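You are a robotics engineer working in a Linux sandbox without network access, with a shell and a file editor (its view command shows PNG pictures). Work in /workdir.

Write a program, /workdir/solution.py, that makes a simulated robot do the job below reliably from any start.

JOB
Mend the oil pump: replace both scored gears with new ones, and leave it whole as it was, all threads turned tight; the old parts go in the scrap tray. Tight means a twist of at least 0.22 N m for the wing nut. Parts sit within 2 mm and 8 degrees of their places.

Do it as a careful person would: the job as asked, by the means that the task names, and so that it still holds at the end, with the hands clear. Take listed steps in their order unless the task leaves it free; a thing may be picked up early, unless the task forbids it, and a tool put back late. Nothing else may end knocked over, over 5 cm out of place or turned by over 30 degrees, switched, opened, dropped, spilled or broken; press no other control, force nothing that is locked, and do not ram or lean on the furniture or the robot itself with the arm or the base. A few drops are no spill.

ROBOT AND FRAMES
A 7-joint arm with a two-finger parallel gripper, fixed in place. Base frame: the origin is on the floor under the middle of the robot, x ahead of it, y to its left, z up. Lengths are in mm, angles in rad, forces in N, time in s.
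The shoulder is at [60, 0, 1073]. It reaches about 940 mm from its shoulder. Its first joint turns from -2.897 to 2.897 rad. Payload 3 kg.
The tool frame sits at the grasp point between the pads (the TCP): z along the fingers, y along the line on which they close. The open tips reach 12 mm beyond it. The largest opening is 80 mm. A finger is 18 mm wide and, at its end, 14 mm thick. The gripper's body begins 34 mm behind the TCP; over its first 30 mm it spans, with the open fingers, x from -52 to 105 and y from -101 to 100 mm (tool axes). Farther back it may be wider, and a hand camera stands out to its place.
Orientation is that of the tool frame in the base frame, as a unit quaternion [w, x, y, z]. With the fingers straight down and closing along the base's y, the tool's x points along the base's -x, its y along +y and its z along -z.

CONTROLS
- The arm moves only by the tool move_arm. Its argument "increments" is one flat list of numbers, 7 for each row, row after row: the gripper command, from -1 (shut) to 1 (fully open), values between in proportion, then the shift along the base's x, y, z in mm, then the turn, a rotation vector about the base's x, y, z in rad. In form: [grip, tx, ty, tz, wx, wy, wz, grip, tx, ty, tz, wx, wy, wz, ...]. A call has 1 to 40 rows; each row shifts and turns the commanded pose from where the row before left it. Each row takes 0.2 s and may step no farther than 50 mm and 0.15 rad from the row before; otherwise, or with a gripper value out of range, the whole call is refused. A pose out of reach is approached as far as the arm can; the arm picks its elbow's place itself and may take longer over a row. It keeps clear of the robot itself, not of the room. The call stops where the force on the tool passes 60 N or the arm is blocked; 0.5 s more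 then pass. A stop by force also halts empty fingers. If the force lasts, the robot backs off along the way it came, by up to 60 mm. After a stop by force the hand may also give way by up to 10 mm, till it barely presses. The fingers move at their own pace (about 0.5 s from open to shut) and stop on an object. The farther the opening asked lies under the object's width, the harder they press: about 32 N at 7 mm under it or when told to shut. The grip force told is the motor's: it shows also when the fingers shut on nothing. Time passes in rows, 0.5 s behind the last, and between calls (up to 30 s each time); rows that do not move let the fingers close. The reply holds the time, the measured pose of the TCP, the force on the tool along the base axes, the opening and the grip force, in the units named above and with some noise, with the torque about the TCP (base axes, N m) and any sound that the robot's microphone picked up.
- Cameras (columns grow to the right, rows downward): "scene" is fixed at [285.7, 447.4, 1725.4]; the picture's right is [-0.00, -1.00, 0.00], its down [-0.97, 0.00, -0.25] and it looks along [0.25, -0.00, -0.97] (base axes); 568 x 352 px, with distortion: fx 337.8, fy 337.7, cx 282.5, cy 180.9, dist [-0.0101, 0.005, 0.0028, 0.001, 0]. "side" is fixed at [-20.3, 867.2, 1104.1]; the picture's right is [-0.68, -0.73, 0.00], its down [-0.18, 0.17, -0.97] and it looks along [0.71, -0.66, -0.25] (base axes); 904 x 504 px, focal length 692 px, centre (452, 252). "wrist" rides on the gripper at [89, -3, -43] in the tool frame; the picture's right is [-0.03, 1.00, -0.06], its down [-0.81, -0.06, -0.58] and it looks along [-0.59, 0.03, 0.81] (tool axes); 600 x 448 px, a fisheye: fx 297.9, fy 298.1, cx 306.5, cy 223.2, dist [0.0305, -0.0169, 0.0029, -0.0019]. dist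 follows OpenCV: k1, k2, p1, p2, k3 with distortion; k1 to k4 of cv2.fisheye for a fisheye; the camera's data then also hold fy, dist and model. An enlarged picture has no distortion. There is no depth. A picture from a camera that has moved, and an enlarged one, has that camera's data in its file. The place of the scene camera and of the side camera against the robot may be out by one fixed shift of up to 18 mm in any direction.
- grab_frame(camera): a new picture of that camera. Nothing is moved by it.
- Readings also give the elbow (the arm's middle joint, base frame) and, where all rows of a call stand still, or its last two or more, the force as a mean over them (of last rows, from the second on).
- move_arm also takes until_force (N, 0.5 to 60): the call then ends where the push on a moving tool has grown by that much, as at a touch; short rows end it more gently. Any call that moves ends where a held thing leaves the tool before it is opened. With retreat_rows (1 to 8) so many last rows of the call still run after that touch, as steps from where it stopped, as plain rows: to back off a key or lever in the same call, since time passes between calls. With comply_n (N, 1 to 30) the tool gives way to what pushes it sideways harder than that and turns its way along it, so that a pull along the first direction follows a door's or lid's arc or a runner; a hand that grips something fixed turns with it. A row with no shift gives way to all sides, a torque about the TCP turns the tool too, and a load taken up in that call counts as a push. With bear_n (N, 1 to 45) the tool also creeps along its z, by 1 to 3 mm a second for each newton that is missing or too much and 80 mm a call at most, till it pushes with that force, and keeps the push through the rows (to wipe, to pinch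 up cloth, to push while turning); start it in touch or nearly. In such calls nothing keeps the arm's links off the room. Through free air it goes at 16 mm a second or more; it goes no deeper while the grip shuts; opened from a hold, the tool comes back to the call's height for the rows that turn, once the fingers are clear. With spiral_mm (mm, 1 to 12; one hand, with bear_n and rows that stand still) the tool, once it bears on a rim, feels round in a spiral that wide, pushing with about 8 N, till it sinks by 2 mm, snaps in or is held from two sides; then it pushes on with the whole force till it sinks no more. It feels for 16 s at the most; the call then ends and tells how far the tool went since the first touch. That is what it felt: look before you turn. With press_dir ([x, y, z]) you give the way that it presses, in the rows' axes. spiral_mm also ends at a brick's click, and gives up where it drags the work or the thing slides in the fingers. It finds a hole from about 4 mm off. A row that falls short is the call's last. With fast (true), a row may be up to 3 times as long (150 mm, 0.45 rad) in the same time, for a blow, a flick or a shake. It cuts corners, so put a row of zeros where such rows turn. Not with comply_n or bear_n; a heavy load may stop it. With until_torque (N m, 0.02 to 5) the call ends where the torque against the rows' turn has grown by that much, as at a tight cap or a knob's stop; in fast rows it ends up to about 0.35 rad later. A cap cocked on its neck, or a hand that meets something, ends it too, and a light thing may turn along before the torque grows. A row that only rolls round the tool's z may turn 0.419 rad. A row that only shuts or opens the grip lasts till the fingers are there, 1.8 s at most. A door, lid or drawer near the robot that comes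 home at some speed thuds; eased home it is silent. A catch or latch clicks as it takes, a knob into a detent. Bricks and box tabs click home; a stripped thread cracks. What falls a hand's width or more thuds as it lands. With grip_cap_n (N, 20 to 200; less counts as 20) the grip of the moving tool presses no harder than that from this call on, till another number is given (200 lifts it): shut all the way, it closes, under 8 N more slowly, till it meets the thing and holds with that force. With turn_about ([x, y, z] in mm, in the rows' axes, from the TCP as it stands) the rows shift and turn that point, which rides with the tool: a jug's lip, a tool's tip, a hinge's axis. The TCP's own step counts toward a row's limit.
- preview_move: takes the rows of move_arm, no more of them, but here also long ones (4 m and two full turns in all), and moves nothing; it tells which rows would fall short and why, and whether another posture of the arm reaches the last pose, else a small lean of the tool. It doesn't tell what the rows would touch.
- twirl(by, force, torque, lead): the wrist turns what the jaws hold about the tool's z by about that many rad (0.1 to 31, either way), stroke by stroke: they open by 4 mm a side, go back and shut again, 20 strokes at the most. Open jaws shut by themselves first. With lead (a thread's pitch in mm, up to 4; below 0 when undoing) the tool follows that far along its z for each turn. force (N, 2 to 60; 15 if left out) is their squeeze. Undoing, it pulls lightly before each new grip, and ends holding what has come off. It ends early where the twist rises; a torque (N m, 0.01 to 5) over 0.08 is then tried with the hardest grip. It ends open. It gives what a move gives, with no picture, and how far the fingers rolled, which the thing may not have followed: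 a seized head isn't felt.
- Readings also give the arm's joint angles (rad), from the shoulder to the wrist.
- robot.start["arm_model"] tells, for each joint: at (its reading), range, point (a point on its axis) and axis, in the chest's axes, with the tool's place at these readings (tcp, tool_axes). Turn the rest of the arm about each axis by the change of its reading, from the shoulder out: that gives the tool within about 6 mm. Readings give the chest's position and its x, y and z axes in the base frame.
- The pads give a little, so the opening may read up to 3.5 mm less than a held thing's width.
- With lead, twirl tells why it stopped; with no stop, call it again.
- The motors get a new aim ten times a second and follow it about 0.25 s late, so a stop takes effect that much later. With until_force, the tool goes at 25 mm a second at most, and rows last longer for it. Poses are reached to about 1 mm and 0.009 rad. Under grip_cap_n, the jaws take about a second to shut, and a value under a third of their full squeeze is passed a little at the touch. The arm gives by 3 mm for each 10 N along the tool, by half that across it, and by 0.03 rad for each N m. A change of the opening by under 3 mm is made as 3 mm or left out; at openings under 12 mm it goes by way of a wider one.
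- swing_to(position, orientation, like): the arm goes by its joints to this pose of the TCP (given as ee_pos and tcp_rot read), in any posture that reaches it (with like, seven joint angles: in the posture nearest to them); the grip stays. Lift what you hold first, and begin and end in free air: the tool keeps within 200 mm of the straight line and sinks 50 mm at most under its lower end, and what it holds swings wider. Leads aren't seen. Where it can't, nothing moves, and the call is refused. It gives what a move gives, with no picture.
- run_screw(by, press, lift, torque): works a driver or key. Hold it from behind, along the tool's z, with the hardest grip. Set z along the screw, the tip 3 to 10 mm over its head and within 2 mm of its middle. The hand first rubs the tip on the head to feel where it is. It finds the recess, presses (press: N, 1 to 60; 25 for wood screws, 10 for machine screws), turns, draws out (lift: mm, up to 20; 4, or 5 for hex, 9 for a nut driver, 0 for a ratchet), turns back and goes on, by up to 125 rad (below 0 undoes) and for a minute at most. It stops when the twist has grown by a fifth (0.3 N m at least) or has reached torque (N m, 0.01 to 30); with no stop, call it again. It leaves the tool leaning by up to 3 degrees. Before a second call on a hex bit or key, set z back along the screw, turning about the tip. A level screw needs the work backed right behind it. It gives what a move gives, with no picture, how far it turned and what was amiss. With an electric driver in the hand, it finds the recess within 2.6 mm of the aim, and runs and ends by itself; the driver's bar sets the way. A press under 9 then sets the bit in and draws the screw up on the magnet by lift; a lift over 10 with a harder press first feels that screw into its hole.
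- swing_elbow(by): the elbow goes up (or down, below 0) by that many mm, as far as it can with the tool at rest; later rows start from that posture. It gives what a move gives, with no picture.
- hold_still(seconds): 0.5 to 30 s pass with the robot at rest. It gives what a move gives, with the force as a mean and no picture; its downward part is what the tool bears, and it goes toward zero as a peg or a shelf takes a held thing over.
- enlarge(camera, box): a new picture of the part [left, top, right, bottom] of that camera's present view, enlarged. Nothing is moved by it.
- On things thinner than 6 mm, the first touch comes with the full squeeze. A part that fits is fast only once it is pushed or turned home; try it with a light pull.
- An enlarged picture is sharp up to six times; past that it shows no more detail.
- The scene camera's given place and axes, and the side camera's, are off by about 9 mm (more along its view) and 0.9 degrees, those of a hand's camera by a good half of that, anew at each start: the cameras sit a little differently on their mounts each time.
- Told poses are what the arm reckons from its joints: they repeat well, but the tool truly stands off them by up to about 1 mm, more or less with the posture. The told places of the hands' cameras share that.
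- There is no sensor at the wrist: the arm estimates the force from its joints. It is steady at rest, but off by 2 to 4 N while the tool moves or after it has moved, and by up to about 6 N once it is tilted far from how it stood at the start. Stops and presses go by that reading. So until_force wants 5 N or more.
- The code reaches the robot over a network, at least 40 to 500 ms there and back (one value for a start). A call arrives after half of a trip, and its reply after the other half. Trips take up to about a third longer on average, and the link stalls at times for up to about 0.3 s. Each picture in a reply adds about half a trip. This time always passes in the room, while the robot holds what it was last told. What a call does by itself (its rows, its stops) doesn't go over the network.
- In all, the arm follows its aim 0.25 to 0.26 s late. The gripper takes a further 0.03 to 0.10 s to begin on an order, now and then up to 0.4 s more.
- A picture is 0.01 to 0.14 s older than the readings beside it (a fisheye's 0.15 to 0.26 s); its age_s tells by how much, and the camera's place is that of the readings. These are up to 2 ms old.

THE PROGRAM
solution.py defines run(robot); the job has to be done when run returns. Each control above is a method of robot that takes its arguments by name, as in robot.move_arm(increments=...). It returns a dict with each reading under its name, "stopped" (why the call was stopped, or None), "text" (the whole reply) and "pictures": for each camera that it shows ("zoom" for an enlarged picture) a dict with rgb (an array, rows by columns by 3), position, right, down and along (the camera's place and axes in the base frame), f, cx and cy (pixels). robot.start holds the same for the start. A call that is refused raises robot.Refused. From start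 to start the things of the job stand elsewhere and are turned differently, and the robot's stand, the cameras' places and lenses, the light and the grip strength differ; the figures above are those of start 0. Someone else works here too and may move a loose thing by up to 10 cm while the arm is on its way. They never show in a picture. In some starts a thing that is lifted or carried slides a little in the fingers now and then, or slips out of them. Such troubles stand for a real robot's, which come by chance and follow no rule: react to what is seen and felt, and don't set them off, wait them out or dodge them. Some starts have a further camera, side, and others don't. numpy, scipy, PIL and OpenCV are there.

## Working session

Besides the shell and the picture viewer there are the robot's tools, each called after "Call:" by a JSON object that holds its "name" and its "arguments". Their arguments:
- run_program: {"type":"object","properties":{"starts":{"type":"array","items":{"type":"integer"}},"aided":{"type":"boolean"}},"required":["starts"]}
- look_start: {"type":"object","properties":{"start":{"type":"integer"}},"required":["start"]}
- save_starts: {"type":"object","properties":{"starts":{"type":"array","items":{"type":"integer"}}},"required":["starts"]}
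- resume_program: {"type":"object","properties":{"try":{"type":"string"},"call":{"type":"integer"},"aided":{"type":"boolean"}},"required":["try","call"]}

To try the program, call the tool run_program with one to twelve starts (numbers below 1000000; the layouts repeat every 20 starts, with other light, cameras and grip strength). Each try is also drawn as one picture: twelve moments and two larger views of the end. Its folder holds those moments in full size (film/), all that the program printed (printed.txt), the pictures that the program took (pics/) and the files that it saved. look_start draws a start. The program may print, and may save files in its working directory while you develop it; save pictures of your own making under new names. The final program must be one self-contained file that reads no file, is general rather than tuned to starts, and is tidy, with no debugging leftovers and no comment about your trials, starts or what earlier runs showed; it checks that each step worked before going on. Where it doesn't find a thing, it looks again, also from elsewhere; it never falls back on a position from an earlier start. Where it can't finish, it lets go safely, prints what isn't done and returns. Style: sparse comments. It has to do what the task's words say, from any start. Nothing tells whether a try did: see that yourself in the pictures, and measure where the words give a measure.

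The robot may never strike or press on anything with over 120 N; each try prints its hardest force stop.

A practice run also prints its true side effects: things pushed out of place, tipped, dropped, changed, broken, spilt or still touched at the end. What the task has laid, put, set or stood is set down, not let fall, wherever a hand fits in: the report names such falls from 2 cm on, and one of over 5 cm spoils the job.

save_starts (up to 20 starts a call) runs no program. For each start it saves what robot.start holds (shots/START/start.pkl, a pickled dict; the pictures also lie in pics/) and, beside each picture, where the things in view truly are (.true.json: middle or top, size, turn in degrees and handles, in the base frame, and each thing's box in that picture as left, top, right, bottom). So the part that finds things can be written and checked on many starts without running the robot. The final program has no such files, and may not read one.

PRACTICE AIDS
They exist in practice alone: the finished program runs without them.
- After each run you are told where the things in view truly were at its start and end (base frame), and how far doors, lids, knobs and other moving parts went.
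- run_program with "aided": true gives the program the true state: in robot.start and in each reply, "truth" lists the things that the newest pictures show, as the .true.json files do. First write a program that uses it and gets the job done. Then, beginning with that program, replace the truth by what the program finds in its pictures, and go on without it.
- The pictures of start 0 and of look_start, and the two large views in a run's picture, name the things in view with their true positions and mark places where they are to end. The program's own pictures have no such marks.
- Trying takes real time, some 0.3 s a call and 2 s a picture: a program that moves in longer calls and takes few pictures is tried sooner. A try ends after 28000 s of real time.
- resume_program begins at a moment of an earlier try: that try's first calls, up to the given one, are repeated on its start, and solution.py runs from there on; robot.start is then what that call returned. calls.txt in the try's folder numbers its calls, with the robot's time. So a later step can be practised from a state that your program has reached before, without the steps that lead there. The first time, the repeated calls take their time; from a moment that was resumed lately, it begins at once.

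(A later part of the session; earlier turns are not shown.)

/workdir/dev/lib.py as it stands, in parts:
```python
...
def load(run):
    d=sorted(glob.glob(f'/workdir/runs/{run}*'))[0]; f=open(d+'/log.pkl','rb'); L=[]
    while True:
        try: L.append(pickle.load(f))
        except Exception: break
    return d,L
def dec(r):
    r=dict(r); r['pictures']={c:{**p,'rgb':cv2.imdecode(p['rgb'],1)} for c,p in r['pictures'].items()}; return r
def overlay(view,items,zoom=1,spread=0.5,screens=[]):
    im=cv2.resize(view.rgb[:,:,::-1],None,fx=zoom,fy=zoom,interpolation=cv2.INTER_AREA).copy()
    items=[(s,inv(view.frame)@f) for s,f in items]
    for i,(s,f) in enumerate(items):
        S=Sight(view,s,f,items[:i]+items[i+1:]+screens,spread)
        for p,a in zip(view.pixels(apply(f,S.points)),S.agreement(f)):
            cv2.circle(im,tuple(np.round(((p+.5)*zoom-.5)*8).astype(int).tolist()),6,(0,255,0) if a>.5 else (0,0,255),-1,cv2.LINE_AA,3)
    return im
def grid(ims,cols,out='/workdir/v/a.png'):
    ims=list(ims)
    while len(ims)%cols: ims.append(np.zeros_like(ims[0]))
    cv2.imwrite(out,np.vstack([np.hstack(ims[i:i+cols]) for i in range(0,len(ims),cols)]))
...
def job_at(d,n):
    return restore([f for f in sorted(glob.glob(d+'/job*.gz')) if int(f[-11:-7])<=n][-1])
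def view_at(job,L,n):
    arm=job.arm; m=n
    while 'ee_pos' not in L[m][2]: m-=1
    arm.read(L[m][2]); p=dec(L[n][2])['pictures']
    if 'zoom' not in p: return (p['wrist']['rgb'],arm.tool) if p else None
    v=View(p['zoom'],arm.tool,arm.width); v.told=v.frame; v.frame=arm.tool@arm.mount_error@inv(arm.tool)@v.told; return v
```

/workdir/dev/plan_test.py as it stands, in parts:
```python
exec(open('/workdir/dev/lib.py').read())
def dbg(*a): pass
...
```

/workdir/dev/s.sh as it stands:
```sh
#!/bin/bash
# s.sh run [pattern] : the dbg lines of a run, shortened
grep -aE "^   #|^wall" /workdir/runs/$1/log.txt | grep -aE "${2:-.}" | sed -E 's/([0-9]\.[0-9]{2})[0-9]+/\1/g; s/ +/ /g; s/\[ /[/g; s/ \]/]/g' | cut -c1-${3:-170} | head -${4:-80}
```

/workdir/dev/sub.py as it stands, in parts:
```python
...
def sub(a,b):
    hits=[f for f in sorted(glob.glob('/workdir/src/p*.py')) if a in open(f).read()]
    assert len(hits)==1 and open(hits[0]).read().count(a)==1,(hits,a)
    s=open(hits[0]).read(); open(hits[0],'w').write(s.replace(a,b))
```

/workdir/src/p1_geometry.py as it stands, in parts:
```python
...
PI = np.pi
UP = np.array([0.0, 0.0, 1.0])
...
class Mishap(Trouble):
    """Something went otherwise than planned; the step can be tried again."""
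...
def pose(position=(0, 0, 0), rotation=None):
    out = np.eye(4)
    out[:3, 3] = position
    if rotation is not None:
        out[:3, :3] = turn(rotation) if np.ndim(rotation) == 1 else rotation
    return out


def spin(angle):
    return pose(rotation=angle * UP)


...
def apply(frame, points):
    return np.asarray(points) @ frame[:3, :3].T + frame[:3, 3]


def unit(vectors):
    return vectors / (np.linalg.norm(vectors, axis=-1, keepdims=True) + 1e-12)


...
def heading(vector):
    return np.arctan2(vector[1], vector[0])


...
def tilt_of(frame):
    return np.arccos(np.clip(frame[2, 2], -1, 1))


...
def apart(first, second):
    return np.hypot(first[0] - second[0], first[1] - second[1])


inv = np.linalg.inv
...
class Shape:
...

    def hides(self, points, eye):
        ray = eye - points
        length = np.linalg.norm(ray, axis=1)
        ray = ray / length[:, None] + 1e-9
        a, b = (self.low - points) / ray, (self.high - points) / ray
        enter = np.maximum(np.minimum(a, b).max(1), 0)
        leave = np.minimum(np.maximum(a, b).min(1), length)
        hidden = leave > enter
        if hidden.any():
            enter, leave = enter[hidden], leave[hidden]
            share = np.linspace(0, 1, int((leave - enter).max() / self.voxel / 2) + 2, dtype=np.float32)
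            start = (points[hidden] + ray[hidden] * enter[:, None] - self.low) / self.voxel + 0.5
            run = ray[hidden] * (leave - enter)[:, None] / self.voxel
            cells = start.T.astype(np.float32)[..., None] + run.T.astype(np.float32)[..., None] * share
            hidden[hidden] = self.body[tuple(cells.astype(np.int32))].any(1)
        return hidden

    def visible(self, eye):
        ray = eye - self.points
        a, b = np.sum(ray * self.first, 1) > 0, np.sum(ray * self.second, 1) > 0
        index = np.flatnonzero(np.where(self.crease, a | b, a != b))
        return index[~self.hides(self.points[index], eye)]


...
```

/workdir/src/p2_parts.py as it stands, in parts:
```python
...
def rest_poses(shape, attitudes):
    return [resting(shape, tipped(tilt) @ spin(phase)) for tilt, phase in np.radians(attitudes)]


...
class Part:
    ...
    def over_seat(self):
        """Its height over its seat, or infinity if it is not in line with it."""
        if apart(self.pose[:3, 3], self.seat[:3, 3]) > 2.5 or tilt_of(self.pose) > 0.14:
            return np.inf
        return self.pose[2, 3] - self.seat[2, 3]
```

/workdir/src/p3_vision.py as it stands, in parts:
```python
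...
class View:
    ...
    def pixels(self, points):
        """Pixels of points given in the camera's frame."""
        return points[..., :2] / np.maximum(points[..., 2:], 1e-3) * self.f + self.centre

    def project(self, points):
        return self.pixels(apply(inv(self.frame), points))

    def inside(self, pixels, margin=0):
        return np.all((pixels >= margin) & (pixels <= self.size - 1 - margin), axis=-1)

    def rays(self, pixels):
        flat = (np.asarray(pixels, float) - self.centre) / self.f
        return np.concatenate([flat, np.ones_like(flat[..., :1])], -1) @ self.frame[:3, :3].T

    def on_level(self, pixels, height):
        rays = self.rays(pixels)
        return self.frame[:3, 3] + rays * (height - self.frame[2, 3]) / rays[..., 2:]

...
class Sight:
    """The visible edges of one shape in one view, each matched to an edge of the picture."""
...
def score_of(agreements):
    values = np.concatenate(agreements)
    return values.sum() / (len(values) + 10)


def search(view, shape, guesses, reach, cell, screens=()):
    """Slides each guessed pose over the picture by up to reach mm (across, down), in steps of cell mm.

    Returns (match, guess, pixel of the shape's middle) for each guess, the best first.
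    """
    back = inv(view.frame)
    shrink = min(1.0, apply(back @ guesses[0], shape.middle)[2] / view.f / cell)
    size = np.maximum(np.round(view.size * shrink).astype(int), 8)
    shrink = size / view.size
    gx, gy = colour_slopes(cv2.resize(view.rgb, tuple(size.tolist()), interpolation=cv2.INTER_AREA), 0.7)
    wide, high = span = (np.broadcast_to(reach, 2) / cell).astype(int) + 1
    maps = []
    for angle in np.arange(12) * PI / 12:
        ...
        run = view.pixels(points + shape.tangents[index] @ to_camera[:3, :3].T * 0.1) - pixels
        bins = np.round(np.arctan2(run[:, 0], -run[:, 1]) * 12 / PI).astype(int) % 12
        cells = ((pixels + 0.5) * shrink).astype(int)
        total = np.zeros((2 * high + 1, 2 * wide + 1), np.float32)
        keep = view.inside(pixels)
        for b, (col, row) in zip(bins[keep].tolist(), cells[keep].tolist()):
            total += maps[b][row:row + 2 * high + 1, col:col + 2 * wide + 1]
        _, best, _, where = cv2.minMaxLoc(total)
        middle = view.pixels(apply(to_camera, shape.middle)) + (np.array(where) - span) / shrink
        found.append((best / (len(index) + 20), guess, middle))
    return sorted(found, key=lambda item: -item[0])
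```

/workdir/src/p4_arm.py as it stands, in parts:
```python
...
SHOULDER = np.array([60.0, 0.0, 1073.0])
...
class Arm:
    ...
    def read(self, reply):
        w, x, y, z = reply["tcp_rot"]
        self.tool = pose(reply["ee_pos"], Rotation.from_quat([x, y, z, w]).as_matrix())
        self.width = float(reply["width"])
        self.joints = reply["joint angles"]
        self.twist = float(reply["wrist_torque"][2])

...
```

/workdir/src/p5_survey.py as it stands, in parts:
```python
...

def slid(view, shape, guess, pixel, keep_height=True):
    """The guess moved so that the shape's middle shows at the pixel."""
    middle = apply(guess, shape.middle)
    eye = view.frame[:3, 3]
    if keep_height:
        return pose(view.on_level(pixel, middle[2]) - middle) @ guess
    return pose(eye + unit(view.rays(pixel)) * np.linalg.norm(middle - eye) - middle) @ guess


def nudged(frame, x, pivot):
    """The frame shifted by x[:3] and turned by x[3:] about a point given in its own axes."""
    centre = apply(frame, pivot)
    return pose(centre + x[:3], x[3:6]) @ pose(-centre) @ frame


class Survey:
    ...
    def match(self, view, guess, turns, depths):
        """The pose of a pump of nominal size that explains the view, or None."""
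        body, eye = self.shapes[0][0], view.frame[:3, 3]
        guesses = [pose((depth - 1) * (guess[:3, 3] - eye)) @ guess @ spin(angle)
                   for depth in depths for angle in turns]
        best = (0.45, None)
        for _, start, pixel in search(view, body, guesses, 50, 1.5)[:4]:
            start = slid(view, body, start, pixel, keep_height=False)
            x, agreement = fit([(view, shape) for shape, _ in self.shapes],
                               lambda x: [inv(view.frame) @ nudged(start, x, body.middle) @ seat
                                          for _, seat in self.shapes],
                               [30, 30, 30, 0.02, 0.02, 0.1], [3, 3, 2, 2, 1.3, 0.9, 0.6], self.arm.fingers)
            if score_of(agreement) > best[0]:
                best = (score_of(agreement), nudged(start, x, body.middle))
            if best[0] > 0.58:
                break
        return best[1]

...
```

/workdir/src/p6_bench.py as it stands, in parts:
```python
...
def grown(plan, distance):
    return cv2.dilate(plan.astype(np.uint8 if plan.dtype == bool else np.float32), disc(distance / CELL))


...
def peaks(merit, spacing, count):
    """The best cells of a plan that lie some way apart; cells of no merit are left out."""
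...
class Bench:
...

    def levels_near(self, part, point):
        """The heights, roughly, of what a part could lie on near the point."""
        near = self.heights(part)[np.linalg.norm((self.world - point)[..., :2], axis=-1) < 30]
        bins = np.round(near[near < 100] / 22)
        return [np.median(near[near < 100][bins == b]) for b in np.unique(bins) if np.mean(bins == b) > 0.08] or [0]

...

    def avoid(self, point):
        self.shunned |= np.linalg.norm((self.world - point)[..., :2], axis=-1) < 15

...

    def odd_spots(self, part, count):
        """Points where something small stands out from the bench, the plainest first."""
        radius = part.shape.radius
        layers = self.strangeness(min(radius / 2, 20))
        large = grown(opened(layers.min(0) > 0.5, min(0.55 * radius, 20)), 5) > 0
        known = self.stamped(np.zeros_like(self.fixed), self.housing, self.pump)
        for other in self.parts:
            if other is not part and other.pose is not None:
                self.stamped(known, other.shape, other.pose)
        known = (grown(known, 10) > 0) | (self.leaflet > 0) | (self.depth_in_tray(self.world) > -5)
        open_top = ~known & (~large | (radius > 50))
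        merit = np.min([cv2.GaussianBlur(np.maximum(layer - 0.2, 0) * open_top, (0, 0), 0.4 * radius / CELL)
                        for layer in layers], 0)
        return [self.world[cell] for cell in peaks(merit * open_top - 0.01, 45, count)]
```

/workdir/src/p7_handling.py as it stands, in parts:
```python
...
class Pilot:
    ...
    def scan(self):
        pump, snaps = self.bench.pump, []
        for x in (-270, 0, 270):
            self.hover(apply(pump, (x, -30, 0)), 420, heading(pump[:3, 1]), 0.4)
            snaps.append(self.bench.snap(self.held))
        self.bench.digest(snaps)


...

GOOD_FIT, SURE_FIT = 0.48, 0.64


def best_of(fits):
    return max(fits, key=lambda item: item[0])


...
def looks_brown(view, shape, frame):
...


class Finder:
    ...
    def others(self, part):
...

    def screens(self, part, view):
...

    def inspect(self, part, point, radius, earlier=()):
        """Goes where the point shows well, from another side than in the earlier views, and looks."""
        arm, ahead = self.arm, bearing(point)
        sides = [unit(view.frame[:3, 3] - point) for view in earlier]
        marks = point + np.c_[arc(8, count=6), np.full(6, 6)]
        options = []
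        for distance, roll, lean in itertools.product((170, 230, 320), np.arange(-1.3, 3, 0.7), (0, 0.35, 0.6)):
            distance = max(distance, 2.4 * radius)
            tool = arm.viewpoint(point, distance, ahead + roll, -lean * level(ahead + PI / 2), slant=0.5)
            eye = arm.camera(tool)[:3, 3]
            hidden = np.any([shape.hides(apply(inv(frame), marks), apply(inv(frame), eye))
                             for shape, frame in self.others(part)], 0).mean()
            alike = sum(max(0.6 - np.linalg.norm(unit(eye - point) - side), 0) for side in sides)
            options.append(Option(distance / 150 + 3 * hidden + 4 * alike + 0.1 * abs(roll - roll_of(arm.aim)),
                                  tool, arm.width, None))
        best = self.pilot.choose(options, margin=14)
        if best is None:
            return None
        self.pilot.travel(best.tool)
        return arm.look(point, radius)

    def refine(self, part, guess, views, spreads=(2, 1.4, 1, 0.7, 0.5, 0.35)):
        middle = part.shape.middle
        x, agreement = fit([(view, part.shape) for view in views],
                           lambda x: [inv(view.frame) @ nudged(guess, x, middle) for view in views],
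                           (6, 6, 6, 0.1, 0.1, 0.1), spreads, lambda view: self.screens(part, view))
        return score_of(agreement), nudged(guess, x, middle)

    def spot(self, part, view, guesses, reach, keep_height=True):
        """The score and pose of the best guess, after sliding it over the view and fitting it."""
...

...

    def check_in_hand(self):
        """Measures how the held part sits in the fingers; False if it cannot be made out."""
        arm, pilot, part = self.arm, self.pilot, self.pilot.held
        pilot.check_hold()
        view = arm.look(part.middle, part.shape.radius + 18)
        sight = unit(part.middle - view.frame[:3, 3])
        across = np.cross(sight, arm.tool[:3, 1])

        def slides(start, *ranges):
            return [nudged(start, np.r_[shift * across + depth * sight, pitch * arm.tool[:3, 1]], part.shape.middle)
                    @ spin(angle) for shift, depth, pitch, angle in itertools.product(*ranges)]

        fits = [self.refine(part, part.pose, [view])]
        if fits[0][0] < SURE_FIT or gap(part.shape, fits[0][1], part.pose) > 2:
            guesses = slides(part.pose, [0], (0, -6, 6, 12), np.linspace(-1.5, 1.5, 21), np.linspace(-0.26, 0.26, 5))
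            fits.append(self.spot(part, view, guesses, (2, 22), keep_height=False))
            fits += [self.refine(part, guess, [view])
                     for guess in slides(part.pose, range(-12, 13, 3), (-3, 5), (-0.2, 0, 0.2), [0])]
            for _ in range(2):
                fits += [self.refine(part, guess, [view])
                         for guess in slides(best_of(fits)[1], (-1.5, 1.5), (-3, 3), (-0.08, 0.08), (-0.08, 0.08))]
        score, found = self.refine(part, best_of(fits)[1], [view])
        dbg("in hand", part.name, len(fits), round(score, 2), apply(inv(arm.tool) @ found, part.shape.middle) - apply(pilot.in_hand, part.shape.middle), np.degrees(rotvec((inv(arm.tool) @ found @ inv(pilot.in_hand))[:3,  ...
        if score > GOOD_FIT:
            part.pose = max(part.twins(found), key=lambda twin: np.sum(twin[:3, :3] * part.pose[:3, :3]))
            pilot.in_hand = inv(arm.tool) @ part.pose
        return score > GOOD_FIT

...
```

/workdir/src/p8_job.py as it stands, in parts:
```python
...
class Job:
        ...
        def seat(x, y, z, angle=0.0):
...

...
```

```bash
cd /workdir && python3 dev/sum.py 018 | cut -c1-170
```

```text
== 018_start101 ['wall 1568 cpu 538'] he 0.9 twist | ins | med 0.54 0.42 0.78
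     161:grip ['heard: thud']
     165:spot wing nut 0.34
     168:spot wing nut 0.3
     174:confirm wing nut 0.2
     183:spot wing nut 0.42
     186:spot wing nut 0.26
     192:confirm wing nut 0.17
     195:spot wing nut 0.4
     198:spot wing nut 0.44
     201:spot wing nut 0.43
     207:confirm wing nut 0.24
     210:spot wing nut 0.42
     213:spot wing nut 0.39
     216:spot wing nut 0.35
     219:spot wing nut 0.39
     225:confirm wing nut 0.48
     231:confirm wing nut 0.14
     234:spot wing nut 0.28
     240:confirm wing nut 0.14
     246:confirm wing nut 0.42
     249:spot wing nut 0.54
     252:confirm wing nut 0.22
     255:spot wing nut 0.39
     261:confirm wing nut 0.38
     264:spot wing nut 0.28
== 018_start206 ['wall 1095 cpu 184'] he 0.1 twist | ins | med 0.58 0.74 0.78
     33:spot new gear 0.15
     42:spot new gear 0.2
     175:grip ['heard: thud']
     179:spot wing nut 0.28
     182:spot wing nut 0.38
     188:confirm wing nut 0.18
     197:spot wing nut 0.38
     200:spot wing nut 0.43
     203:spot wing nut 0.38
     209:confirm wing nut 0.3
     212:spot wing nut 0.49
     215:confirm wing nut 0.27
     218:spot wing nut 0.43
     221:spot wing nut 0.56
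     224:confirm wing nut 0.34
     248:grip ['heard: thud']
     252:spot wing nut 0.22
     302:spot wing nut 0.29
     305:spot wing nut 0.37
     311:confirm wing nut 0.52
     311:MISHAP the wing nut cannot be gripped where it is
     314:spot wing nut 0.13
     317:spot wing nut 0.38
     320:spot wing nut 0.38
     329:spot wing nut 0.36
== 018_start207 ['wall 1266 cpu 401'] he 0.1 twist | ins | med 0.46 0.25 0.76
     126:in hand wing nut 0.76 [ 0.54 -0.08 2.63] [-0. 0.15 1.35]
     161:spot wing nut 0.32
     164:spot wing nut 0.41
     170:confirm wing nut 0.2
     179:spot wing nut 0.41
     182:spot wing nut 0.15
     185:spot wing nut 0.35
     191:confirm wing nut 0.27
     194:spot wing nut 0.35
     200:confirm wing nut 0.23
     203:spot wing nut 0.34
     206:spot wing nut 0.24
     209:spot wing nut 0.3
     212:spot wing nut 0.46
     215:spot wing nut 0.52
     218:confirm wing nut 0.13
     224:confirm wing nut 0.19
     230:confirm wing nut 0.22
     233:spot wing nut 0.36
     239:confirm wing nut 0.18
     245:confirm wing nut 0.22
     251:confirm wing nut 0.52
     251:MISHAP the wing nut cannot be gripped where it is
     254:spot wing nut 0.0
     260:confirm wing nut 0.24
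== 018_start212 ['wall 3504 cpu 1596'] he 0.0 twist | ins | med 0.39 0.32 0.78
     132:grip ['heard: thud']
     136:spot wing nut 0.18
     139:spot wing nut 0.35
     145:confirm wing nut 0.23
     154:spot wing nut 0.15
     157:spot wing nut 0.31
     185:spot wing nut 0.2
     188:spot wing nut 0.38
     220:spot wing nut 0.47
     247:spot wing nut 0.34
     293:grip ['heard: thud']
     294:grip ['heard: thud, thud, thud, thud']
     297:spot wing nut 0.26
     300:spot wing nut 0.39
     309:spot wing nut 0.16
     312:spot wing nut 0.2
     315:spot wing nut 0.27
     318:spot wing nut 0.33
     321:spot wing nut 0.41
     324:spot wing nut 0.21
     327:spot wing nut 0.4
     330:spot wing nut 0.25
     333:spot wing nut 0.29
     336:spot wing nut 0.24
     339:spot wing nut 0.38
== 018_start214 ['wall 3460 cpu 1638'] he -0.3 twist | ins | med 0.40 0.27 0.72
     161:grip ['heard: thud']
     165:spot wing nut 0.13
     168:spot wing nut 0.29
     171:spot wing nut 0.48
     174:confirm wing nut 0.22
     183:spot wing nut 0.36
     186:spot wing nut 0.27
     189:spot wing nut 0.25
     195:confirm wing nut 0.35
     198:spot wing nut 0.48
     201:confirm wing nut 0.53
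     201:MISHAP the wing nut cannot be gripped where it is
     204:spot wing nut 0.45
     207:spot wing nut 0.39
     216:spot wing nut 0.37
     219:spot wing nut 0.47
     222:spot wing nut 0.3
     225:spot wing nut 0.47
     228:spot wing nut 0.43
     231:spot wing nut 0.4
     237:confirm wing nut 0.26
     246:confirm wing nut 0.28
     252:confirm wing nut 0.25
     258:confirm wing nut 0.24
     261:spot wing nut 0.32
== 018_start217 ['wall 4572 cpu 2146'] he 0.1 twist | ins | med 0.46 0.31 0.82
     157:spot wing nut 0.25
     160:spot wing nut 0.36
     166:confirm wing nut 0.27
     219:grip ['heard: thud']
     223:spot wing nut 0.29
     226:spot wing nut 0.46
     251:in hand wing nut 0.86 [-3.58 -0.07 4.34] [ -1.11 -13.71 -1.19]
     286:spot wing nut 0.34
     289:spot wing nut 0.38
     292:spot wing nut 0.56
     295:confirm wing nut 0.17
     379:grip ['heard: thud']
     383:spot wing nut 0.21
     411:spot wing nut 0.44
     455:grip ['heard: thud']
     460:spot wing nut 0.2
     487:spot wing nut 0.14
     490:spot wing nut 0.37
     493:spot wing nut 0.4
     505:confirm wing nut 0.3
     508:spot wing nut 0.31
     511:spot wing nut 0.22
     514:spot wing nut 0.38
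     517:spot wing nut 0.39
     523:confirm wing nut 0.23
```

```bash
cd /workdir && for s in 214 212 217 207 101; do echo == $s; dev/s.sh 018_start$s "DROP|MISHAP|grasp|laying|RESULT|confirm wing nut 0\.(4[89]|[5-9])" 120 45; done
```

```text
== 214
 # RESULT [646.58 430.02 742.41] -47.78 0.95
 # confirm wing nut 0.77 [0.57 43.86 66.85] 0.3 0.2
 # laying wing nut 0.0 0.0 0.39 0.82
 # confirm wing nut 0.76 [148.05 -94.72 0.94] 0.4 92.9
 # confirm wing nut 0.77 [148.03 -94.86 0.42] 0.2 93.1
 # grasp wing nut 0.0 0.0 0.39 0.81
 # DROP 0 [-11.62 43.64 114.58]
 # confirm wing nut 0.53 [-16.18 0.52 81.81] 166.6 19.4
 # MISHAP the wing nut cannot be gripped where it is
 # MISHAP the wing nut was not found
 # confirm wing nut 0.63 [-17.01 2.23 81.74] 167.7 -28.7
 # grasp wing nut 10.74 0.0 -1.18 0.88
 # laying wing nut 170.0 5.0 0.29 0.67
 # MISHAP the arm was stopped on its way
 # laying wing nut 170.0 5.0 0.29 0.67
 # MISHAP the arm was stopped on its way
 # laying wing nut 170.0 5.0 0.29 0.67
 # MISHAP the wing nut slipped out of the fingers
 # MISHAP the wing nut was not found
 # MISHAP the wing nut was not found
 # MISHAP the wing nut was not found
== 212
 # RESULT [610.02 -182.17 733.4] -87.37 0.97
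 # confirm wing nut 0.76 [47.53 -31.39 70.21] 0.6 -6.9
 # laying wing nut 0.0 0.0 0.62 0.69
 # confirm wing nut 0.78 [149.78 -90.6 1.28] 0.3 88.7
 # confirm wing nut 0.78 [149.7 -90.49 1.35] 0.1 88.6
 # grasp wing nut 0.0 0.0 0.64 0.69
 # DROP 0 [63.9 -31.34 107.82]
 # confirm wing nut 0.69 [176.18 13.73 1.32] 0.1 175.2
 # confirm wing nut 0.78 [176.14 13.66 1.35] 0.2 175.3
 # grasp wing nut 0.0 0.0 -1.04 0.83
 # DROP 1 [-10.19 -114.98 107.09]
 # confirm wing nut 0.66 [90.23 -124.66 8.41] 90.5 70.6
 # grasp wing nut 3.98 46.0 -1.26 0.72
 # laying wing nut 15.0 30.0 1.67 0.64
 # confirm wing nut 0.69 [110.3 -140.15 1.24] 0.3 -122.6
 # confirm wing nut 0.77 [110.44 -140.17 1.01] 0.1 -122.5
 # grasp wing nut 0.0 0.0 0.10 0.61
 # DROP 2 [38.01 -15.51 105.42]
 # confirm wing nut 0.72 [37.71 -15.48 68.87] 0.2 57.4
 # grasp wing nut 1.2 0.0 1.43 0.68
 # laying wing nut 0.0 0.0 0.62 0.71
 # confirm wing nut 0.79 [157.07 -80.11 1.59] 0.2 -2.3
 # confirm wing nut 0.78 [157.05 -79.95 0.98] 0.3 177.5
 # grasp wing nut 0.0 0.0 -0.94 0.71
 # DROP 3 [-126.42 -125.18 122.03]
 # MISHAP the wing nut was not found
 # MISHAP the wing nut was not found
 # MISHAP the wing nut was not found
 # MISHAP the wing nut was not found
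== 217
 # RESULT [535.94 512.13 741.08] -41.80 1.01
 # confirm wing nut 0.82 [49.36 -32.57 71.25] 0.7 -179.8
 # laying wing nut 0.0 0.0 0.19 0.74
 # confirm wing nut 0.79 [138.51 -107.9 1.47] 0.5 87.6
 # confirm wing nut 0.82 [138.52 -107.61 0.85] 0.2 -92.4
 # grasp wing nut 0.0 0.0 0.20 0.74
 # DROP 0 [70.04 -12.02 105.04]
 # confirm wing nut 0.75 [167.87 -212.69 9.6] 90.1 -67.6
 # grasp wing nut 4.28 45.0 2.29 0.53
 # laying wing nut 15.0 30.0 -1.06 0.62
 # confirm wing nut 0.78 [153.85 -170.14 1.09] 0.4 78.5
 # confirm wing nut 0.82 [153.68 -170.2 1.52] 0.2 78.4
 # grasp wing nut 0.0 0.0 0.10 0.66
 # DROP 1 [11.7 -47.53 123.36]
 # confirm wing nut 0.67 [-3.99 -191.08 9.11] 90.1 78.8
 # grasp wing nut 4.11 45.0 -1.73 0.63
 # laying wing nut 15.0 30.0 1.58 0.65
 # laying wing nut 0.0 31.0 -1.36 0.62
 # confirm wing nut 0.82 [14.94 -169.2 1.29] 0.2 100.7
 # confirm wing nut 0.8 [15. -168.65 0.73] 0.1 100.8
 # grasp wing nut 0.0 0.0 0.24 0.63
 # DROP 2 [59.6 -36.98 105.24]
 # confirm wing nut 0.72 [113.43 -62.43 8.75] 90.3 125.5
 # grasp wing nut 5.55 15.0 -0.74 0.86
 # laying wing nut 90.0 15.0 -1.15 0.71
 # confirm wing nut 0.79 [93.92 -143.78 8.4] 90.2 101.8
 # grasp wing nut 3.98 45.0 -1.14 0.80
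 # laying wing nut 15.0 30.0 1.47 0.69
 # confirm wing nut 0.81 [104.4 -142.06 1.24] 0.6 -107.8
 # confirm wing nut 0.76 [104.5 -142.1 0.94] 1.5 -107.9
 # grasp wing nut 0.0 1.0 -0.10 0.69
 # DROP 3 [-85.7 -116.45 124.37]
 # confirm wing nut 0.71 [-85.38 -115.47 1.17] 0.4 72.1
 # confirm wing nut 0.79 [-85.59 -115.5 1.17] 0.3 72.4
 # grasp wing nut 0.6 0.0 -0.91 0.71
 # DROP 4 [34.87 -27.69 106.45]
 # confirm wing nut 0.8 [34.79 -28.01 71.25] 0.0 72.2
 # grasp wing nut 1.63 0.0 1.33 0.81
 # laying wing nut 0.0 0.0 0.45 0.73
 # confirm wing nut 0.81 [135.9 -110.1 1.5] 0.4 11.9
 # confirm wing nut 0.78 [135.94 -110.57 1.41] 0.7 -168.5
 # grasp wing nut 0.0 1.0 -1.12 0.74
 # DROP 5 [105.7 -99.85 112.01]
 # confirm wing nut 0.79 [105.88 -99.43 0.84] 0.2 -168.2
 # confirm wing nut 0.81 [105.81 -99.57 1.24] 0.3 11.9
== 207
 # RESULT [597.35 357.6 732.62] -41.24 1.00
 # confirm wing nut 0.82 [-48.98 -32.64 70.85] 0.5 -179.9
 # laying wing nut 0.0 0.0 0.24 0.62
 # confirm wing nut 0.82 [-143.3 -98.91 1.04] 0.2 102.4
 # confirm wing nut 0.81 [-143.28 -98.68 0.86] 0.1 -77.4
 # grasp wing nut 0.0 0.0 0.26 0.62
 # DROP 0 [-43.71 -43.59 111.25]
 # confirm wing nut 0.52 [-8.17 54.42 19.25] 89.7 36.3
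 # MISHAP the wing nut cannot be gripped where it is
 # confirm wing nut 0.69 [-7.14 50.36 13.41] 42.3 88.8
 # MISHAP the wing nut cannot be gripped where it is
 # confirm wing nut 0.7 [-6.5 49.62 13.5] 33.8 61.0
 # MISHAP the wing nut cannot be gripped where it is
 # confirm wing nut 0.52 [-18.3 -0.82 86.15] 154.8 142.3
 # MISHAP the wing nut cannot be gripped where it is
== 101
 # RESULT [730.52 334.35 739.18] -49.93 1.00
 # confirm wing nut 0.76 [0.21 46.09 70.37] 0.6 0.4
 # laying wing nut 0.0 0.0 0.28 0.82
 # confirm wing nut 0.77 [120.09 -127.93 1.05] 0.4 80.2
 # confirm wing nut 0.78 [120.06 -127.98 1.1] 0.2 -99.5
 # grasp wing nut 0.0 0.0 0.29 0.82
 # DROP 0 [9.42 45.8 108.67]
 # confirm wing nut 0.48 [60.31 -34.84 16.36] 89.9 -105.8
 # MISHAP the wing nut was not found
 # confirm wing nut 0.68 [34.91 30.29 18.23] 90.2 -179.0
 # MISHAP the wing nut cannot be gripped where it is
 # confirm wing nut 0.77 [35.27 30.45 18.75] 90.3 -178.8
 # MISHAP the wing nut cannot be gripped where it is
 # confirm wing nut 0.77 [35.08 30.37 18.7] 90.3 -178.8
 # MISHAP the wing nut cannot be gripped where it is
 # confirm wing nut 0.77 [34.91 30.45 18.27] 90.3 -178.9
 # MISHAP the wing nut cannot be gripped where it is
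```

```bash
cd /workdir && grep -aE "stopped|force" runs/018_start214/log.txt | grep -av "until_force.*$^" | grep -aE "\['" | grep -av "touch_down\|feel_height" | cut -c1-260 | head -12; ls runs/018_start214 runs/018_start214/film | head -50
```

```text
322 t890 move travel<carry<set_down<park<take_off_nut<attempt p[626.9,446.3,833.4] F[4.9,6.4,-3.2] Tz-0.21 w24.1 q7 0.991  ['stopped in row 4: the force on the tool passed its limit at 83 N (the readings are from after the stop); the c']
324 t894 move travel<carry<set_down<park<attempt p[626.1,447.3,837.0] F[-1.6,7.2,9.1] Tz-0.24 w23.5 q7 0.998  ['stopped in row 4: the force on the tool passed its limit at 67 N (the readings are from after the stop); the c']
326 t899 move travel<carry<set_down<park<attempt p[623.9,446.9,844.4] F[-0.6,0.8,0.9] Tz-0.01 w0.0 q7 0.967  ['stopped in row 5: the force on the tool passed its limit at 72 N (the readings are from after the stop); the c']
runs/018_start214:
calls.txt
film
film.png
job0000.pkl.gz
job0024.pkl.gz
job0162.pkl.gz
log.pkl
log.txt
pics
printed.txt
solution.py

runs/018_start214/film:
00_0s.png
01_48s.png
02_103s.png
03_167s.png
04_262s.png
05_436s.png
06_664s.png
07_914s.png
08_1196s.png
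09_1495s.png
10_1888s.png
11_2303s.png
```

```bash
cd /workdir && cat > dev/where.py <<'E'
# where.py RUN x y z from : views (zoom) that contain this point, marked
exec(open('/workdir/dev/lib.py').read())
d,L=load(sys.argv[1]); P=np.array(sys.argv[2:5],float); a=int(sys.argv[5]); b=int(sys.argv[6]); job=job_at(d,a); ims=[]
print('pump frame',apply(inv(job.bench.pump),P))
for n in range(a,min(b,len(L))):
    if 'zoom' not in L[n][2]['pictures']: continue
    v=view_at(job,L,n); px=v.project(P)
    if not v.inside(px): continue
    im=v.rgb[:,:,::-1].copy(); cv2.circle(im,tuple(px.astype(int).tolist()),int(25*v.f/np.linalg.norm(P-v.frame[:3,3])),(0,255,0),2)
    im=cv2.resize(im,(300,300),interpolation=cv2.INTER_AREA); cv2.putText(im,str(n),(4,16),0,.55,(0,255,255),1); ims.append(im)
print(len(ims)); grid(ims[:12],4,sys.argv[7] if len(sys.argv)>7 else '/workdir/v/a.png')
E
python3 dev/where.py 018_start207 547 267 744 158 420 v/a.png; python3 dev/where.py 018_start214 662 477 761 163 420 v/b.png
```

```text
pump frame [  21.87 -101.32   11.38]
8
pump frame [-24.43  42.99  18.59]
43
```

View /workdir/v/a.png

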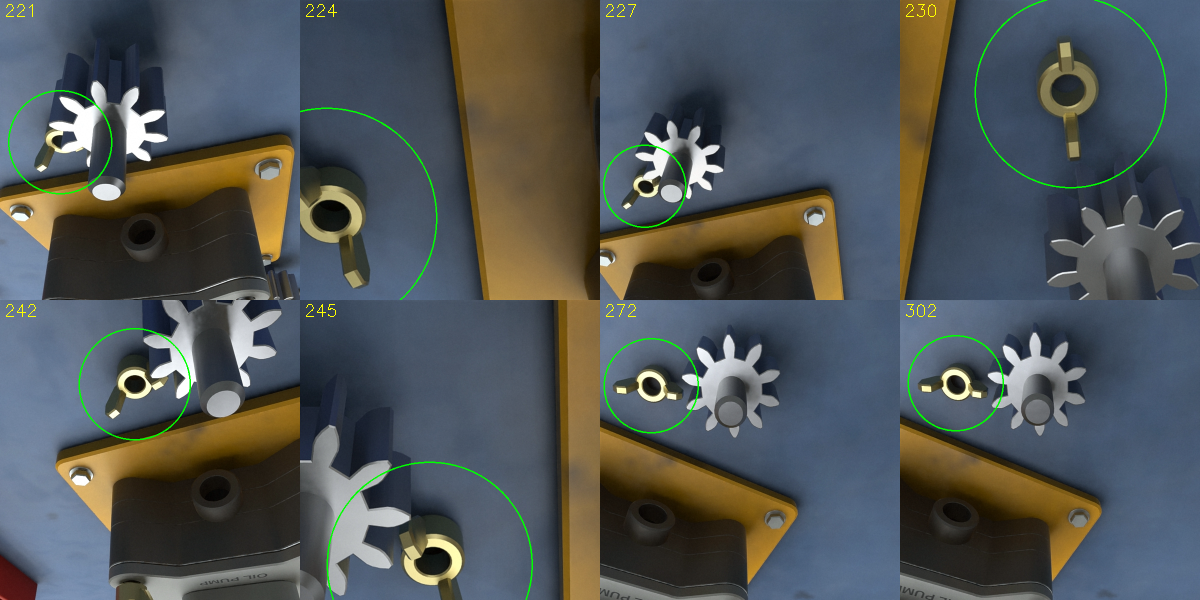

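View /workdir/v/b.png

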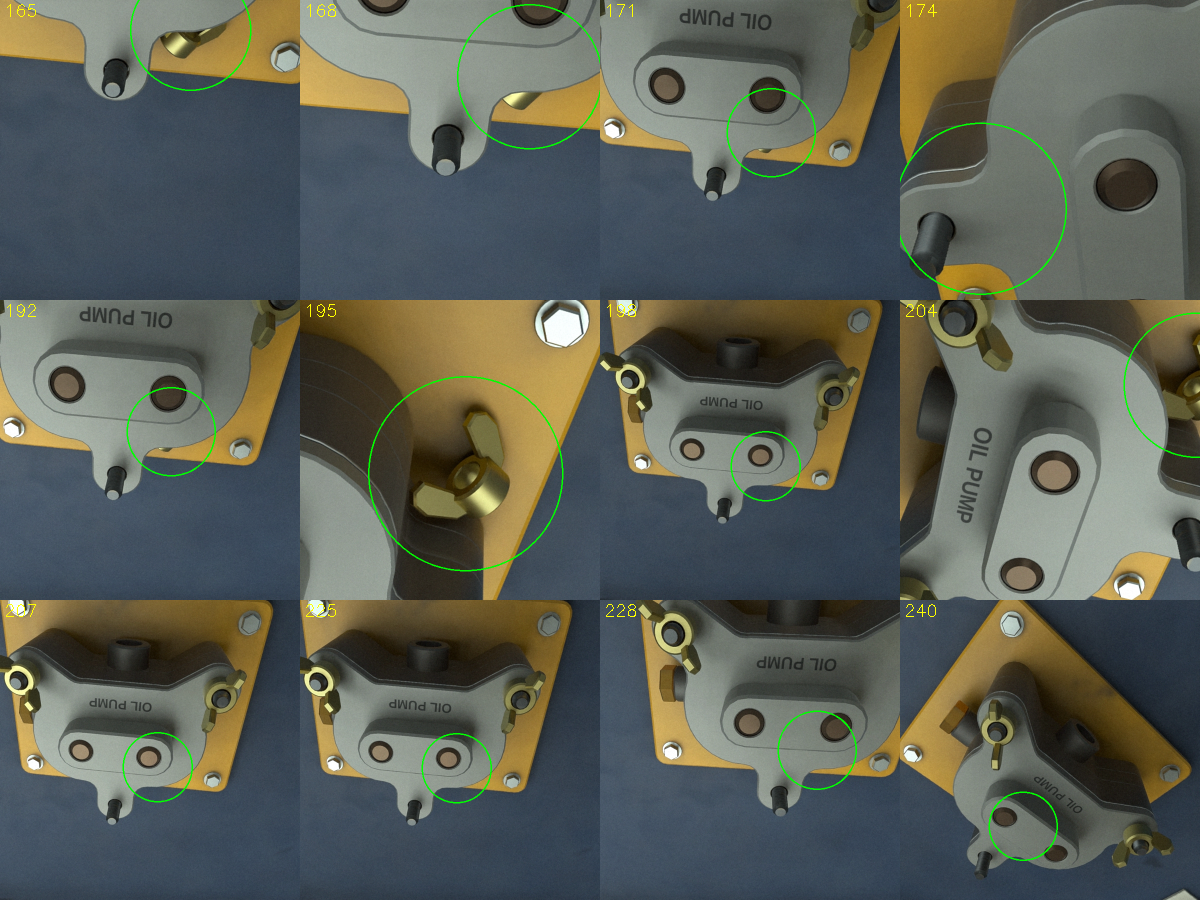

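```bash
cd /workdir && cp -r src bak/src018 && cat dev/sub.py && cat > /tmp/e.py <<'E'
exec(open('/workdir/dev/sub.py').read())
sub('''    def hides(self, points, eye):
''','''    def contains(self, points):
        cells = np.round((points - self.low) / self.voxel).astype(int)
        return self.body[tuple(np.clip(cells, 0, np.array(self.body.shape) - 1).T)].T

    def hides(self, points, eye):
''')
s=open('/workdir/src/p6_bench.py').read()
a=s.index('    def levels_near('); b=s.index('    def avoid(')
sub(s[a:b],'''    def surface(self, part):
        """Points a centimetre apart, just over the bench and the things on it, where a part could lie."""
        heights = grown(self.heights(part, clutter=False), 4)
        usable = (grown(~self.clutter, 30) > 0) & (self.leaflet < 40)
        usable &= np.linalg.norm((self.world - SHOULDER)[..., :2], axis=-1) < 900
        return (self.world + (heights[..., None] + 8) * UP)[::5, ::5][usable[::5, ::5]]

''')
sub('''        return [self.world[cell] for cell in peaks(merit * open_top - 0.01, 45, count)]''',
'''        return [self.world[cell] + 12 * UP for cell in peaks(merit * open_top - 0.01, 45, 6)]''')
sub('def odd_spots(self, part, count):','def odd_spots(self, part):')
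sub('''    def inspect(self, part, point, radius, earlier=()):''','''    def hidden(self, part, points, eye):
        return np.any([shape.hides(apply(inv(frame), points), apply(inv(frame), eye))
                       for shape, frame in self.others(part)], 0)

    def sunk(self, part, places):
        """For each pose, the share of the part that would lie inside the bench or another thing."""
        points = np.array([apply(place, part.shape.bulk[::len(part.shape.bulk) // 400]) for place in places])
        inside = [shape.contains(apply(inv(frame), points)) for shape, frame in self.others(part)]
        return np.any(inside + [points[..., 2] < self.bench.level], 0).mean(1)

    def inspect(self, part, point, radius, earlier=()):''')
sub('''            hidden = np.any([shape.hides(apply(inv(frame), marks), apply(inv(frame), eye))
                             for shape, frame in self.others(part)], 0).mean()
''','''            hidden = self.hidden(part, marks, eye).mean()
''')
s=open('/workdir/src/p7_handling.py').read()
a=s.index('        return score_of(agreement), nudged(guess, x, middle)'); b=s.index('    def check_in_hand(')
sub(s[a:b],'''        found = nudged(guess, x, middle)
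        return score_of(agreement) - 2 * max(self.sunk(part, [found])[0] - 0.15, 0), found

    def best_fit(self, part, view, guesses):
        return best_of([(0, part.seat)] + [self.refine(part, guess, [view]) for guess in guesses])

    def confirm(self, part, view, guesses):
        """Tells whether the part shows in this view and in a second one; notes its pose if so."""
        score, found = self.best_fit(part, view, guesses)
        middle = apply(found, part.shape.middle)
        dbg("spot", part.name, round(score, 2), middle, np.degrees(tilt_of(found)).round(1), self.sunk(part, [found]))
        if score < GOOD_FIT or part.brown not in (None, looks_brown(view, part.shape, found)):
            return False
        views = [view, self.inspect(part, middle, part.shape.radius + 14, [view]) or view]
        score, found = self.refine(part, found, views, (3, 2, 1.4, 1, 0.7, 0.5, 0.35))
        dbg("confirm", part.name, round(score, 2), apply(inv(self.bench.pump), found[:3, 3]), np.degrees(tilt_of(found)).round(1), np.degrees(heading((inv(self.bench.pump) @ found)[:3, 0])).round(1), self.sunk(part, [found]))
        if score > GOOD_FIT:
            part.pose, self.views = found, views
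        return score > GOOD_FIT

    def is_at(self, part, place):
        view = self.inspect(part, apply(place, part.shape.middle), part.shape.radius + 22)
        if view is None:
            return False
        guesses = [place @ spin(angle) for angle in np.arange(0, part.kind.period, 3.5 / part.shape.radius)]
        found = search(view, part.shape, guesses, 12, part.kind.cell, self.screens(part, view), keep_height=True)
        return self.confirm(part, view, found[:4])

    def landed(self, part, view, guesses):
        """Those of the guesses that come to rest on something when slid a little along the line of sight."""
        for guess in guesses:
            sight = unit(apply(guess, part.shape.middle) - view.frame[:3, 3])
            places = [pose(depth * sight) @ guess for depth in range(-16, 19, 2)]
            sunk = self.sunk(part, places)
            last = np.flatnonzero(sunk < sunk.min() + 0.01)[-1]
            if sunk.min() < 0.1 and last < len(places) - 1:
                yield places[last]

    def lies_in(self, part, view, heights):
        """Looks for the part on ground of these heights: in its poses of rest or, where it is uneven, anyhow."""
        step, rests, period = 3.5 * part.kind.cell / part.shape.radius, part.kind.rests, part.kind.period
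        if np.ptp(heights) > 6:
            tilts = np.arange(10, 45 if period > PI else 175, 12)
            rests = rests + rest_poses(part.shape, [*itertools.product(tilts, range(0, round(np.degrees(period)), 18))])
        steps = np.round((heights - heights.min()) / 24)
        grounds = [view.on_level(view.centre, np.mean(heights[steps == s])) - 8 * UP
                   for s in np.unique(steps) if np.mean(steps == s) > 0.08]
        guesses = [pose(ground, angle * UP) @ rest for ground in grounds for rest in rests
                   for angle in np.arange(0, period if tilt_of(rest) < 0.1 else 2 * PI, step)]
        found = search(view, part.shape, guesses, SEARCH_REACH, part.kind.cell, keep_height=True)
        count = 3 + int(np.sqrt(len(found)) / 2)
        return self.confirm(part, view, itertools.islice(self.landed(part, view, found[:12 * count]), count))

    def locate(self, part):
        """Finds the part: where it was last known, or else anywhere on the bench."""
        if self.is_at(part, part.pose) or apart(part.middle, part.seat[:3, 3]) < 30 and self.is_at(part, part.seat):
            return
        self.pilot.scan()
        self.hunt(part, part.middle)

    def hunt(self, part, near):
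        """Looks where something stands out from the bench, then all over it, outward from a point."""
        surface = self.bench.surface(part)
        distance = np.linalg.norm((surface - near)[:, :2], axis=1)
        points = np.vstack([*self.bench.odd_spots(part), surface[np.argsort(distance)[:np.sum(distance < 380)]]])
        unseen = np.ones(len(points), bool)
        while unseen.any():
            point = points[unseen][0]
            seen = np.linalg.norm(points - point, axis=1) < 15
            view = self.inspect(part, point, part.shape.radius + SEARCH_REACH + 7)
            if view is not None:
                aside = np.abs(apply(inv(view.frame), points)[:, :2]).max(1)
                seen |= (aside < SEARCH_REACH - 5) & ~self.hidden(part, points, view.frame[:3, 3])
                if self.lies_in(part, view, points[seen, 2]):
                    return
            unseen &= ~seen
        raise Mishap(f"the {part.name} was not found")

''')
sub('GOOD_FIT, SURE_FIT = 0.48, 0.64\n','GOOD_FIT, SURE_FIT = 0.48, 0.64\nSEARCH_REACH = 45.0\n')
sub('''            fits.append(self.spot(part, view, guesses, (2, 22), keep_height=False))
            fits += [self.refine(part, guess, [view])
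                     for guess in slides(part.pose, range(-12, 13, 3), (-3, 5), (-0.2, 0, 0.2), [0])]
            for _ in range(2):
                fits += [self.refine(part, guess, [view])
                         for guess in slides(best_of(fits)[1], (-1.5, 1.5), (-3, 3), (-0.08, 0.08), (-0.08, 0.08))]
''','''            guesses = search(view, part.shape, guesses, (2, 22), part.kind.cell, self.screens(part, view))[:12]
            guesses += slides(part.pose, range(-12, 13, 3), (-3, 5), (-0.2, 0, 0.2), [0])
            for _ in range(3):
                fits.append(self.best_fit(part, view, guesses))
                guesses = slides(best_of(fits)[1], (-1.5, 1.5), (-3, 3), (-0.08, 0.08), (-0.08, 0.08))
''')
sub('''def search(view, shape, guesses, reach, cell, screens=()):
    """Slides each guessed pose over the picture by up to reach mm (across, down), in steps of cell mm.

    Returns (match, guess, pixel of the shape's middle) for each guess, the best first.
    """''','''def search(view, shape, guesses, reach, cell, screens=(), keep_height=False):
    """Slides each guessed pose over the picture by up to reach mm (across, down), in steps of cell mm.

    Returns the poses where they match best, at the same distance or the same height, the best first.
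    """''')
sub('''        middle = view.pixels(apply(to_camera, shape.middle)) + (np.array(where) - span) / shrink
        found.append((best / (len(index) + 20), guess, middle))
    return sorted(found, key=lambda item: -item[0])
''','''        middle, eye = apply(guess, shape.middle), view.frame[:3, 3]
        pixel = view.project(middle) + (np.array(where) - span) / shrink
        target = (view.on_level(pixel, middle[2]) if keep_height
                  else eye + unit(view.rays(pixel)) * np.linalg.norm(middle - eye))
        found.append((best / (len(index) + 20), pose(target - middle) @ guess))
    return [guess for _, guess in sorted(found, key=lambda item: -item[0])]
''')
s=open('/workdir/src/p5_survey.py').read()
a=s.index('def slid('); b=s.index('def nudged(')
sub(s[a:b],'')
sub('''        for _, start, pixel in search(view, body, guesses, 50, 1.5)[:4]:
            start = slid(view, body, start, pixel, keep_height=False)
''','''        for start in search(view, body, guesses, 50, 1.5)[:4]:
''')
E
python3 /tmp/e.py && cat > dev/hunt_test.py <<'E'
# hunt_test.py RUN x y z a b : lies_in on logged views that hold the true point (and some that don't)
exec(open('/workdir/dev/lib.py').read())
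d,L=load(sys.argv[1]); P=np.array(sys.argv[2:5],float); a=int(sys.argv[5]); b=int(sys.argv[6]); job=job_at(d,a)
F=job.finder; nut=[n for n in job.nuts if n.over_seat()>3][0]; F.inspect=lambda *a,**k: None
S=job.bench.surface(nut); print(len(S)); keep=nut.pose; k=0
out=[]
def dbg(*a): out.append(a)
for n in range(a,min(b,len(L))):
    if 'zoom' not in L[n][2]['pictures']: continue
    v=view_at(job,L,n)
    if v.size[0]/v.f<0.4: continue
    seen=(np.abs(apply(inv(v.frame),S)[:,:2]).max(1)<40)&~F.hidden(nut,S,v.frame[:3,3])
    has=np.abs(apply(inv(v.frame),P)[:2]).max()<45 and not F.hidden(nut,P[None],v.frame[:3,3])[0]
    k+=1
    if not seen.any() or not has and k%4: continue
    t=time.process_time(); out.clear(); F.lies_in(nut,v,S[seen,2]); nut.pose=keep; o=out[0]
    print(n,has,o[2],'err %.0f'%np.linalg.norm(o[3]-P),o[4],o[5],'t %.0f'%(time.process_time()-t),flush=True)
E
(python3 dev/hunt_test.py 018_start207 547 267 744 160 310 > /tmp/h1 2>&1 &  python3 dev/hunt_test.py 018_start101 785 333 758 163 330 > /tmp/h2 2>&1; wait; cat /tmp/h1 /tmp/h2)
```

```text
import glob
def sub(a,b):
    hits=[f for f in sorted(glob.glob('/workdir/src/p*.py')) if a in open(f).read()]
    assert len(hits)==1 and open(hits[0]).read().count(a)==1,(hits,a)
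    s=open(hits[0]).read(); open(hits[0],'w').write(s.replace(a,b))
5342
179 False 0.42 err 306 56.7 [0.03] t 27
194 False 0.5 err 204 71.2 [0.] t 23
209 False 0.63 err 135 170.1 [0.02] t 14
221 True 0.76 err 29 166.2 [0.02] t 15
227 False 0.61 err 18 167.5 [0.04] t 15
248 False 0.51 err 166 8.6 [0.15] t 21
275 False 0.51 err 240 166.9 [0.1] t 21
302 False 0.69 err 134 90.0 [0.] t 21
4255
171 True 0.51 err 71 89.7 [0.] t 21
183 False 0.35 err 181 114.2 [0.] t 15
189 True 0.53 err 70 89.9 [0.] t 21
198 False 0.5 err 177 165.5 [0.11] t 14
210 True 0.48 err 90 46.6 [0.] t 22
213 False 0.39 err 43 98.7 [0.04] t 21
228 False 0.76 err 56 105.5 [0.01] t 27
249 False 0.57 err 42 141.3 [0.05] t 13
267 False 0.43 err 42 87.5 [0.] t 7
289 False 0.4 err 68 80.7 [0.01] t 7
295 True 0.58 err 3 88.9 [0.05] t 14
301 True 0.78 err 2 90.5 [0.] t 14
307 True 0.72 err 1 90.0 [0.] t 14
313 True 0.78 err 2 90.4 [0.] t 14
```

```bash
cd /workdir && cat > /tmp/o.py <<'E'
exec(open('/workdir/dev/lib.py').read())
ims=[]
def dbg(*a): pass
for run,ns in (('018_start207',(209,221,227,302)),('018_start101',(171,189,228,295))):
    d,L=load(run); job=job_at(d,170); F=job.finder; nut=[n for n in job.nuts if n.over_seat()>3][0]; F.inspect=lambda *a,**k: None
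    S=job.bench.surface(nut)
    for n in ns:
        v=view_at(job,L,n); seen=(np.abs(apply(inv(v.frame),S)[:,:2]).max(1)<40)&~F.hidden(nut,S,v.frame[:3,3])
        F.lies_in(nut,v,S[seen,2]); tc=inv(v.frame)@nut.pose
        print(n,len(Sight(v,nut.shape,tc,F.screens(nut,v),.35).index),len(nut.shape.visible(inv(tc)[:3,3])))
        ims.append(cv2.resize(overlay(v,[(nut.shape,nut.pose)],400/v.size[0],screens=F.screens(nut,v)),(400,400)))
grid(ims,4)
E
python3 /tmp/o.py
```

```text
209 76 313
221 78 328
227 80 310
302 243 367
171 369 371
189 369 371
228 76 324
295 357 372
```

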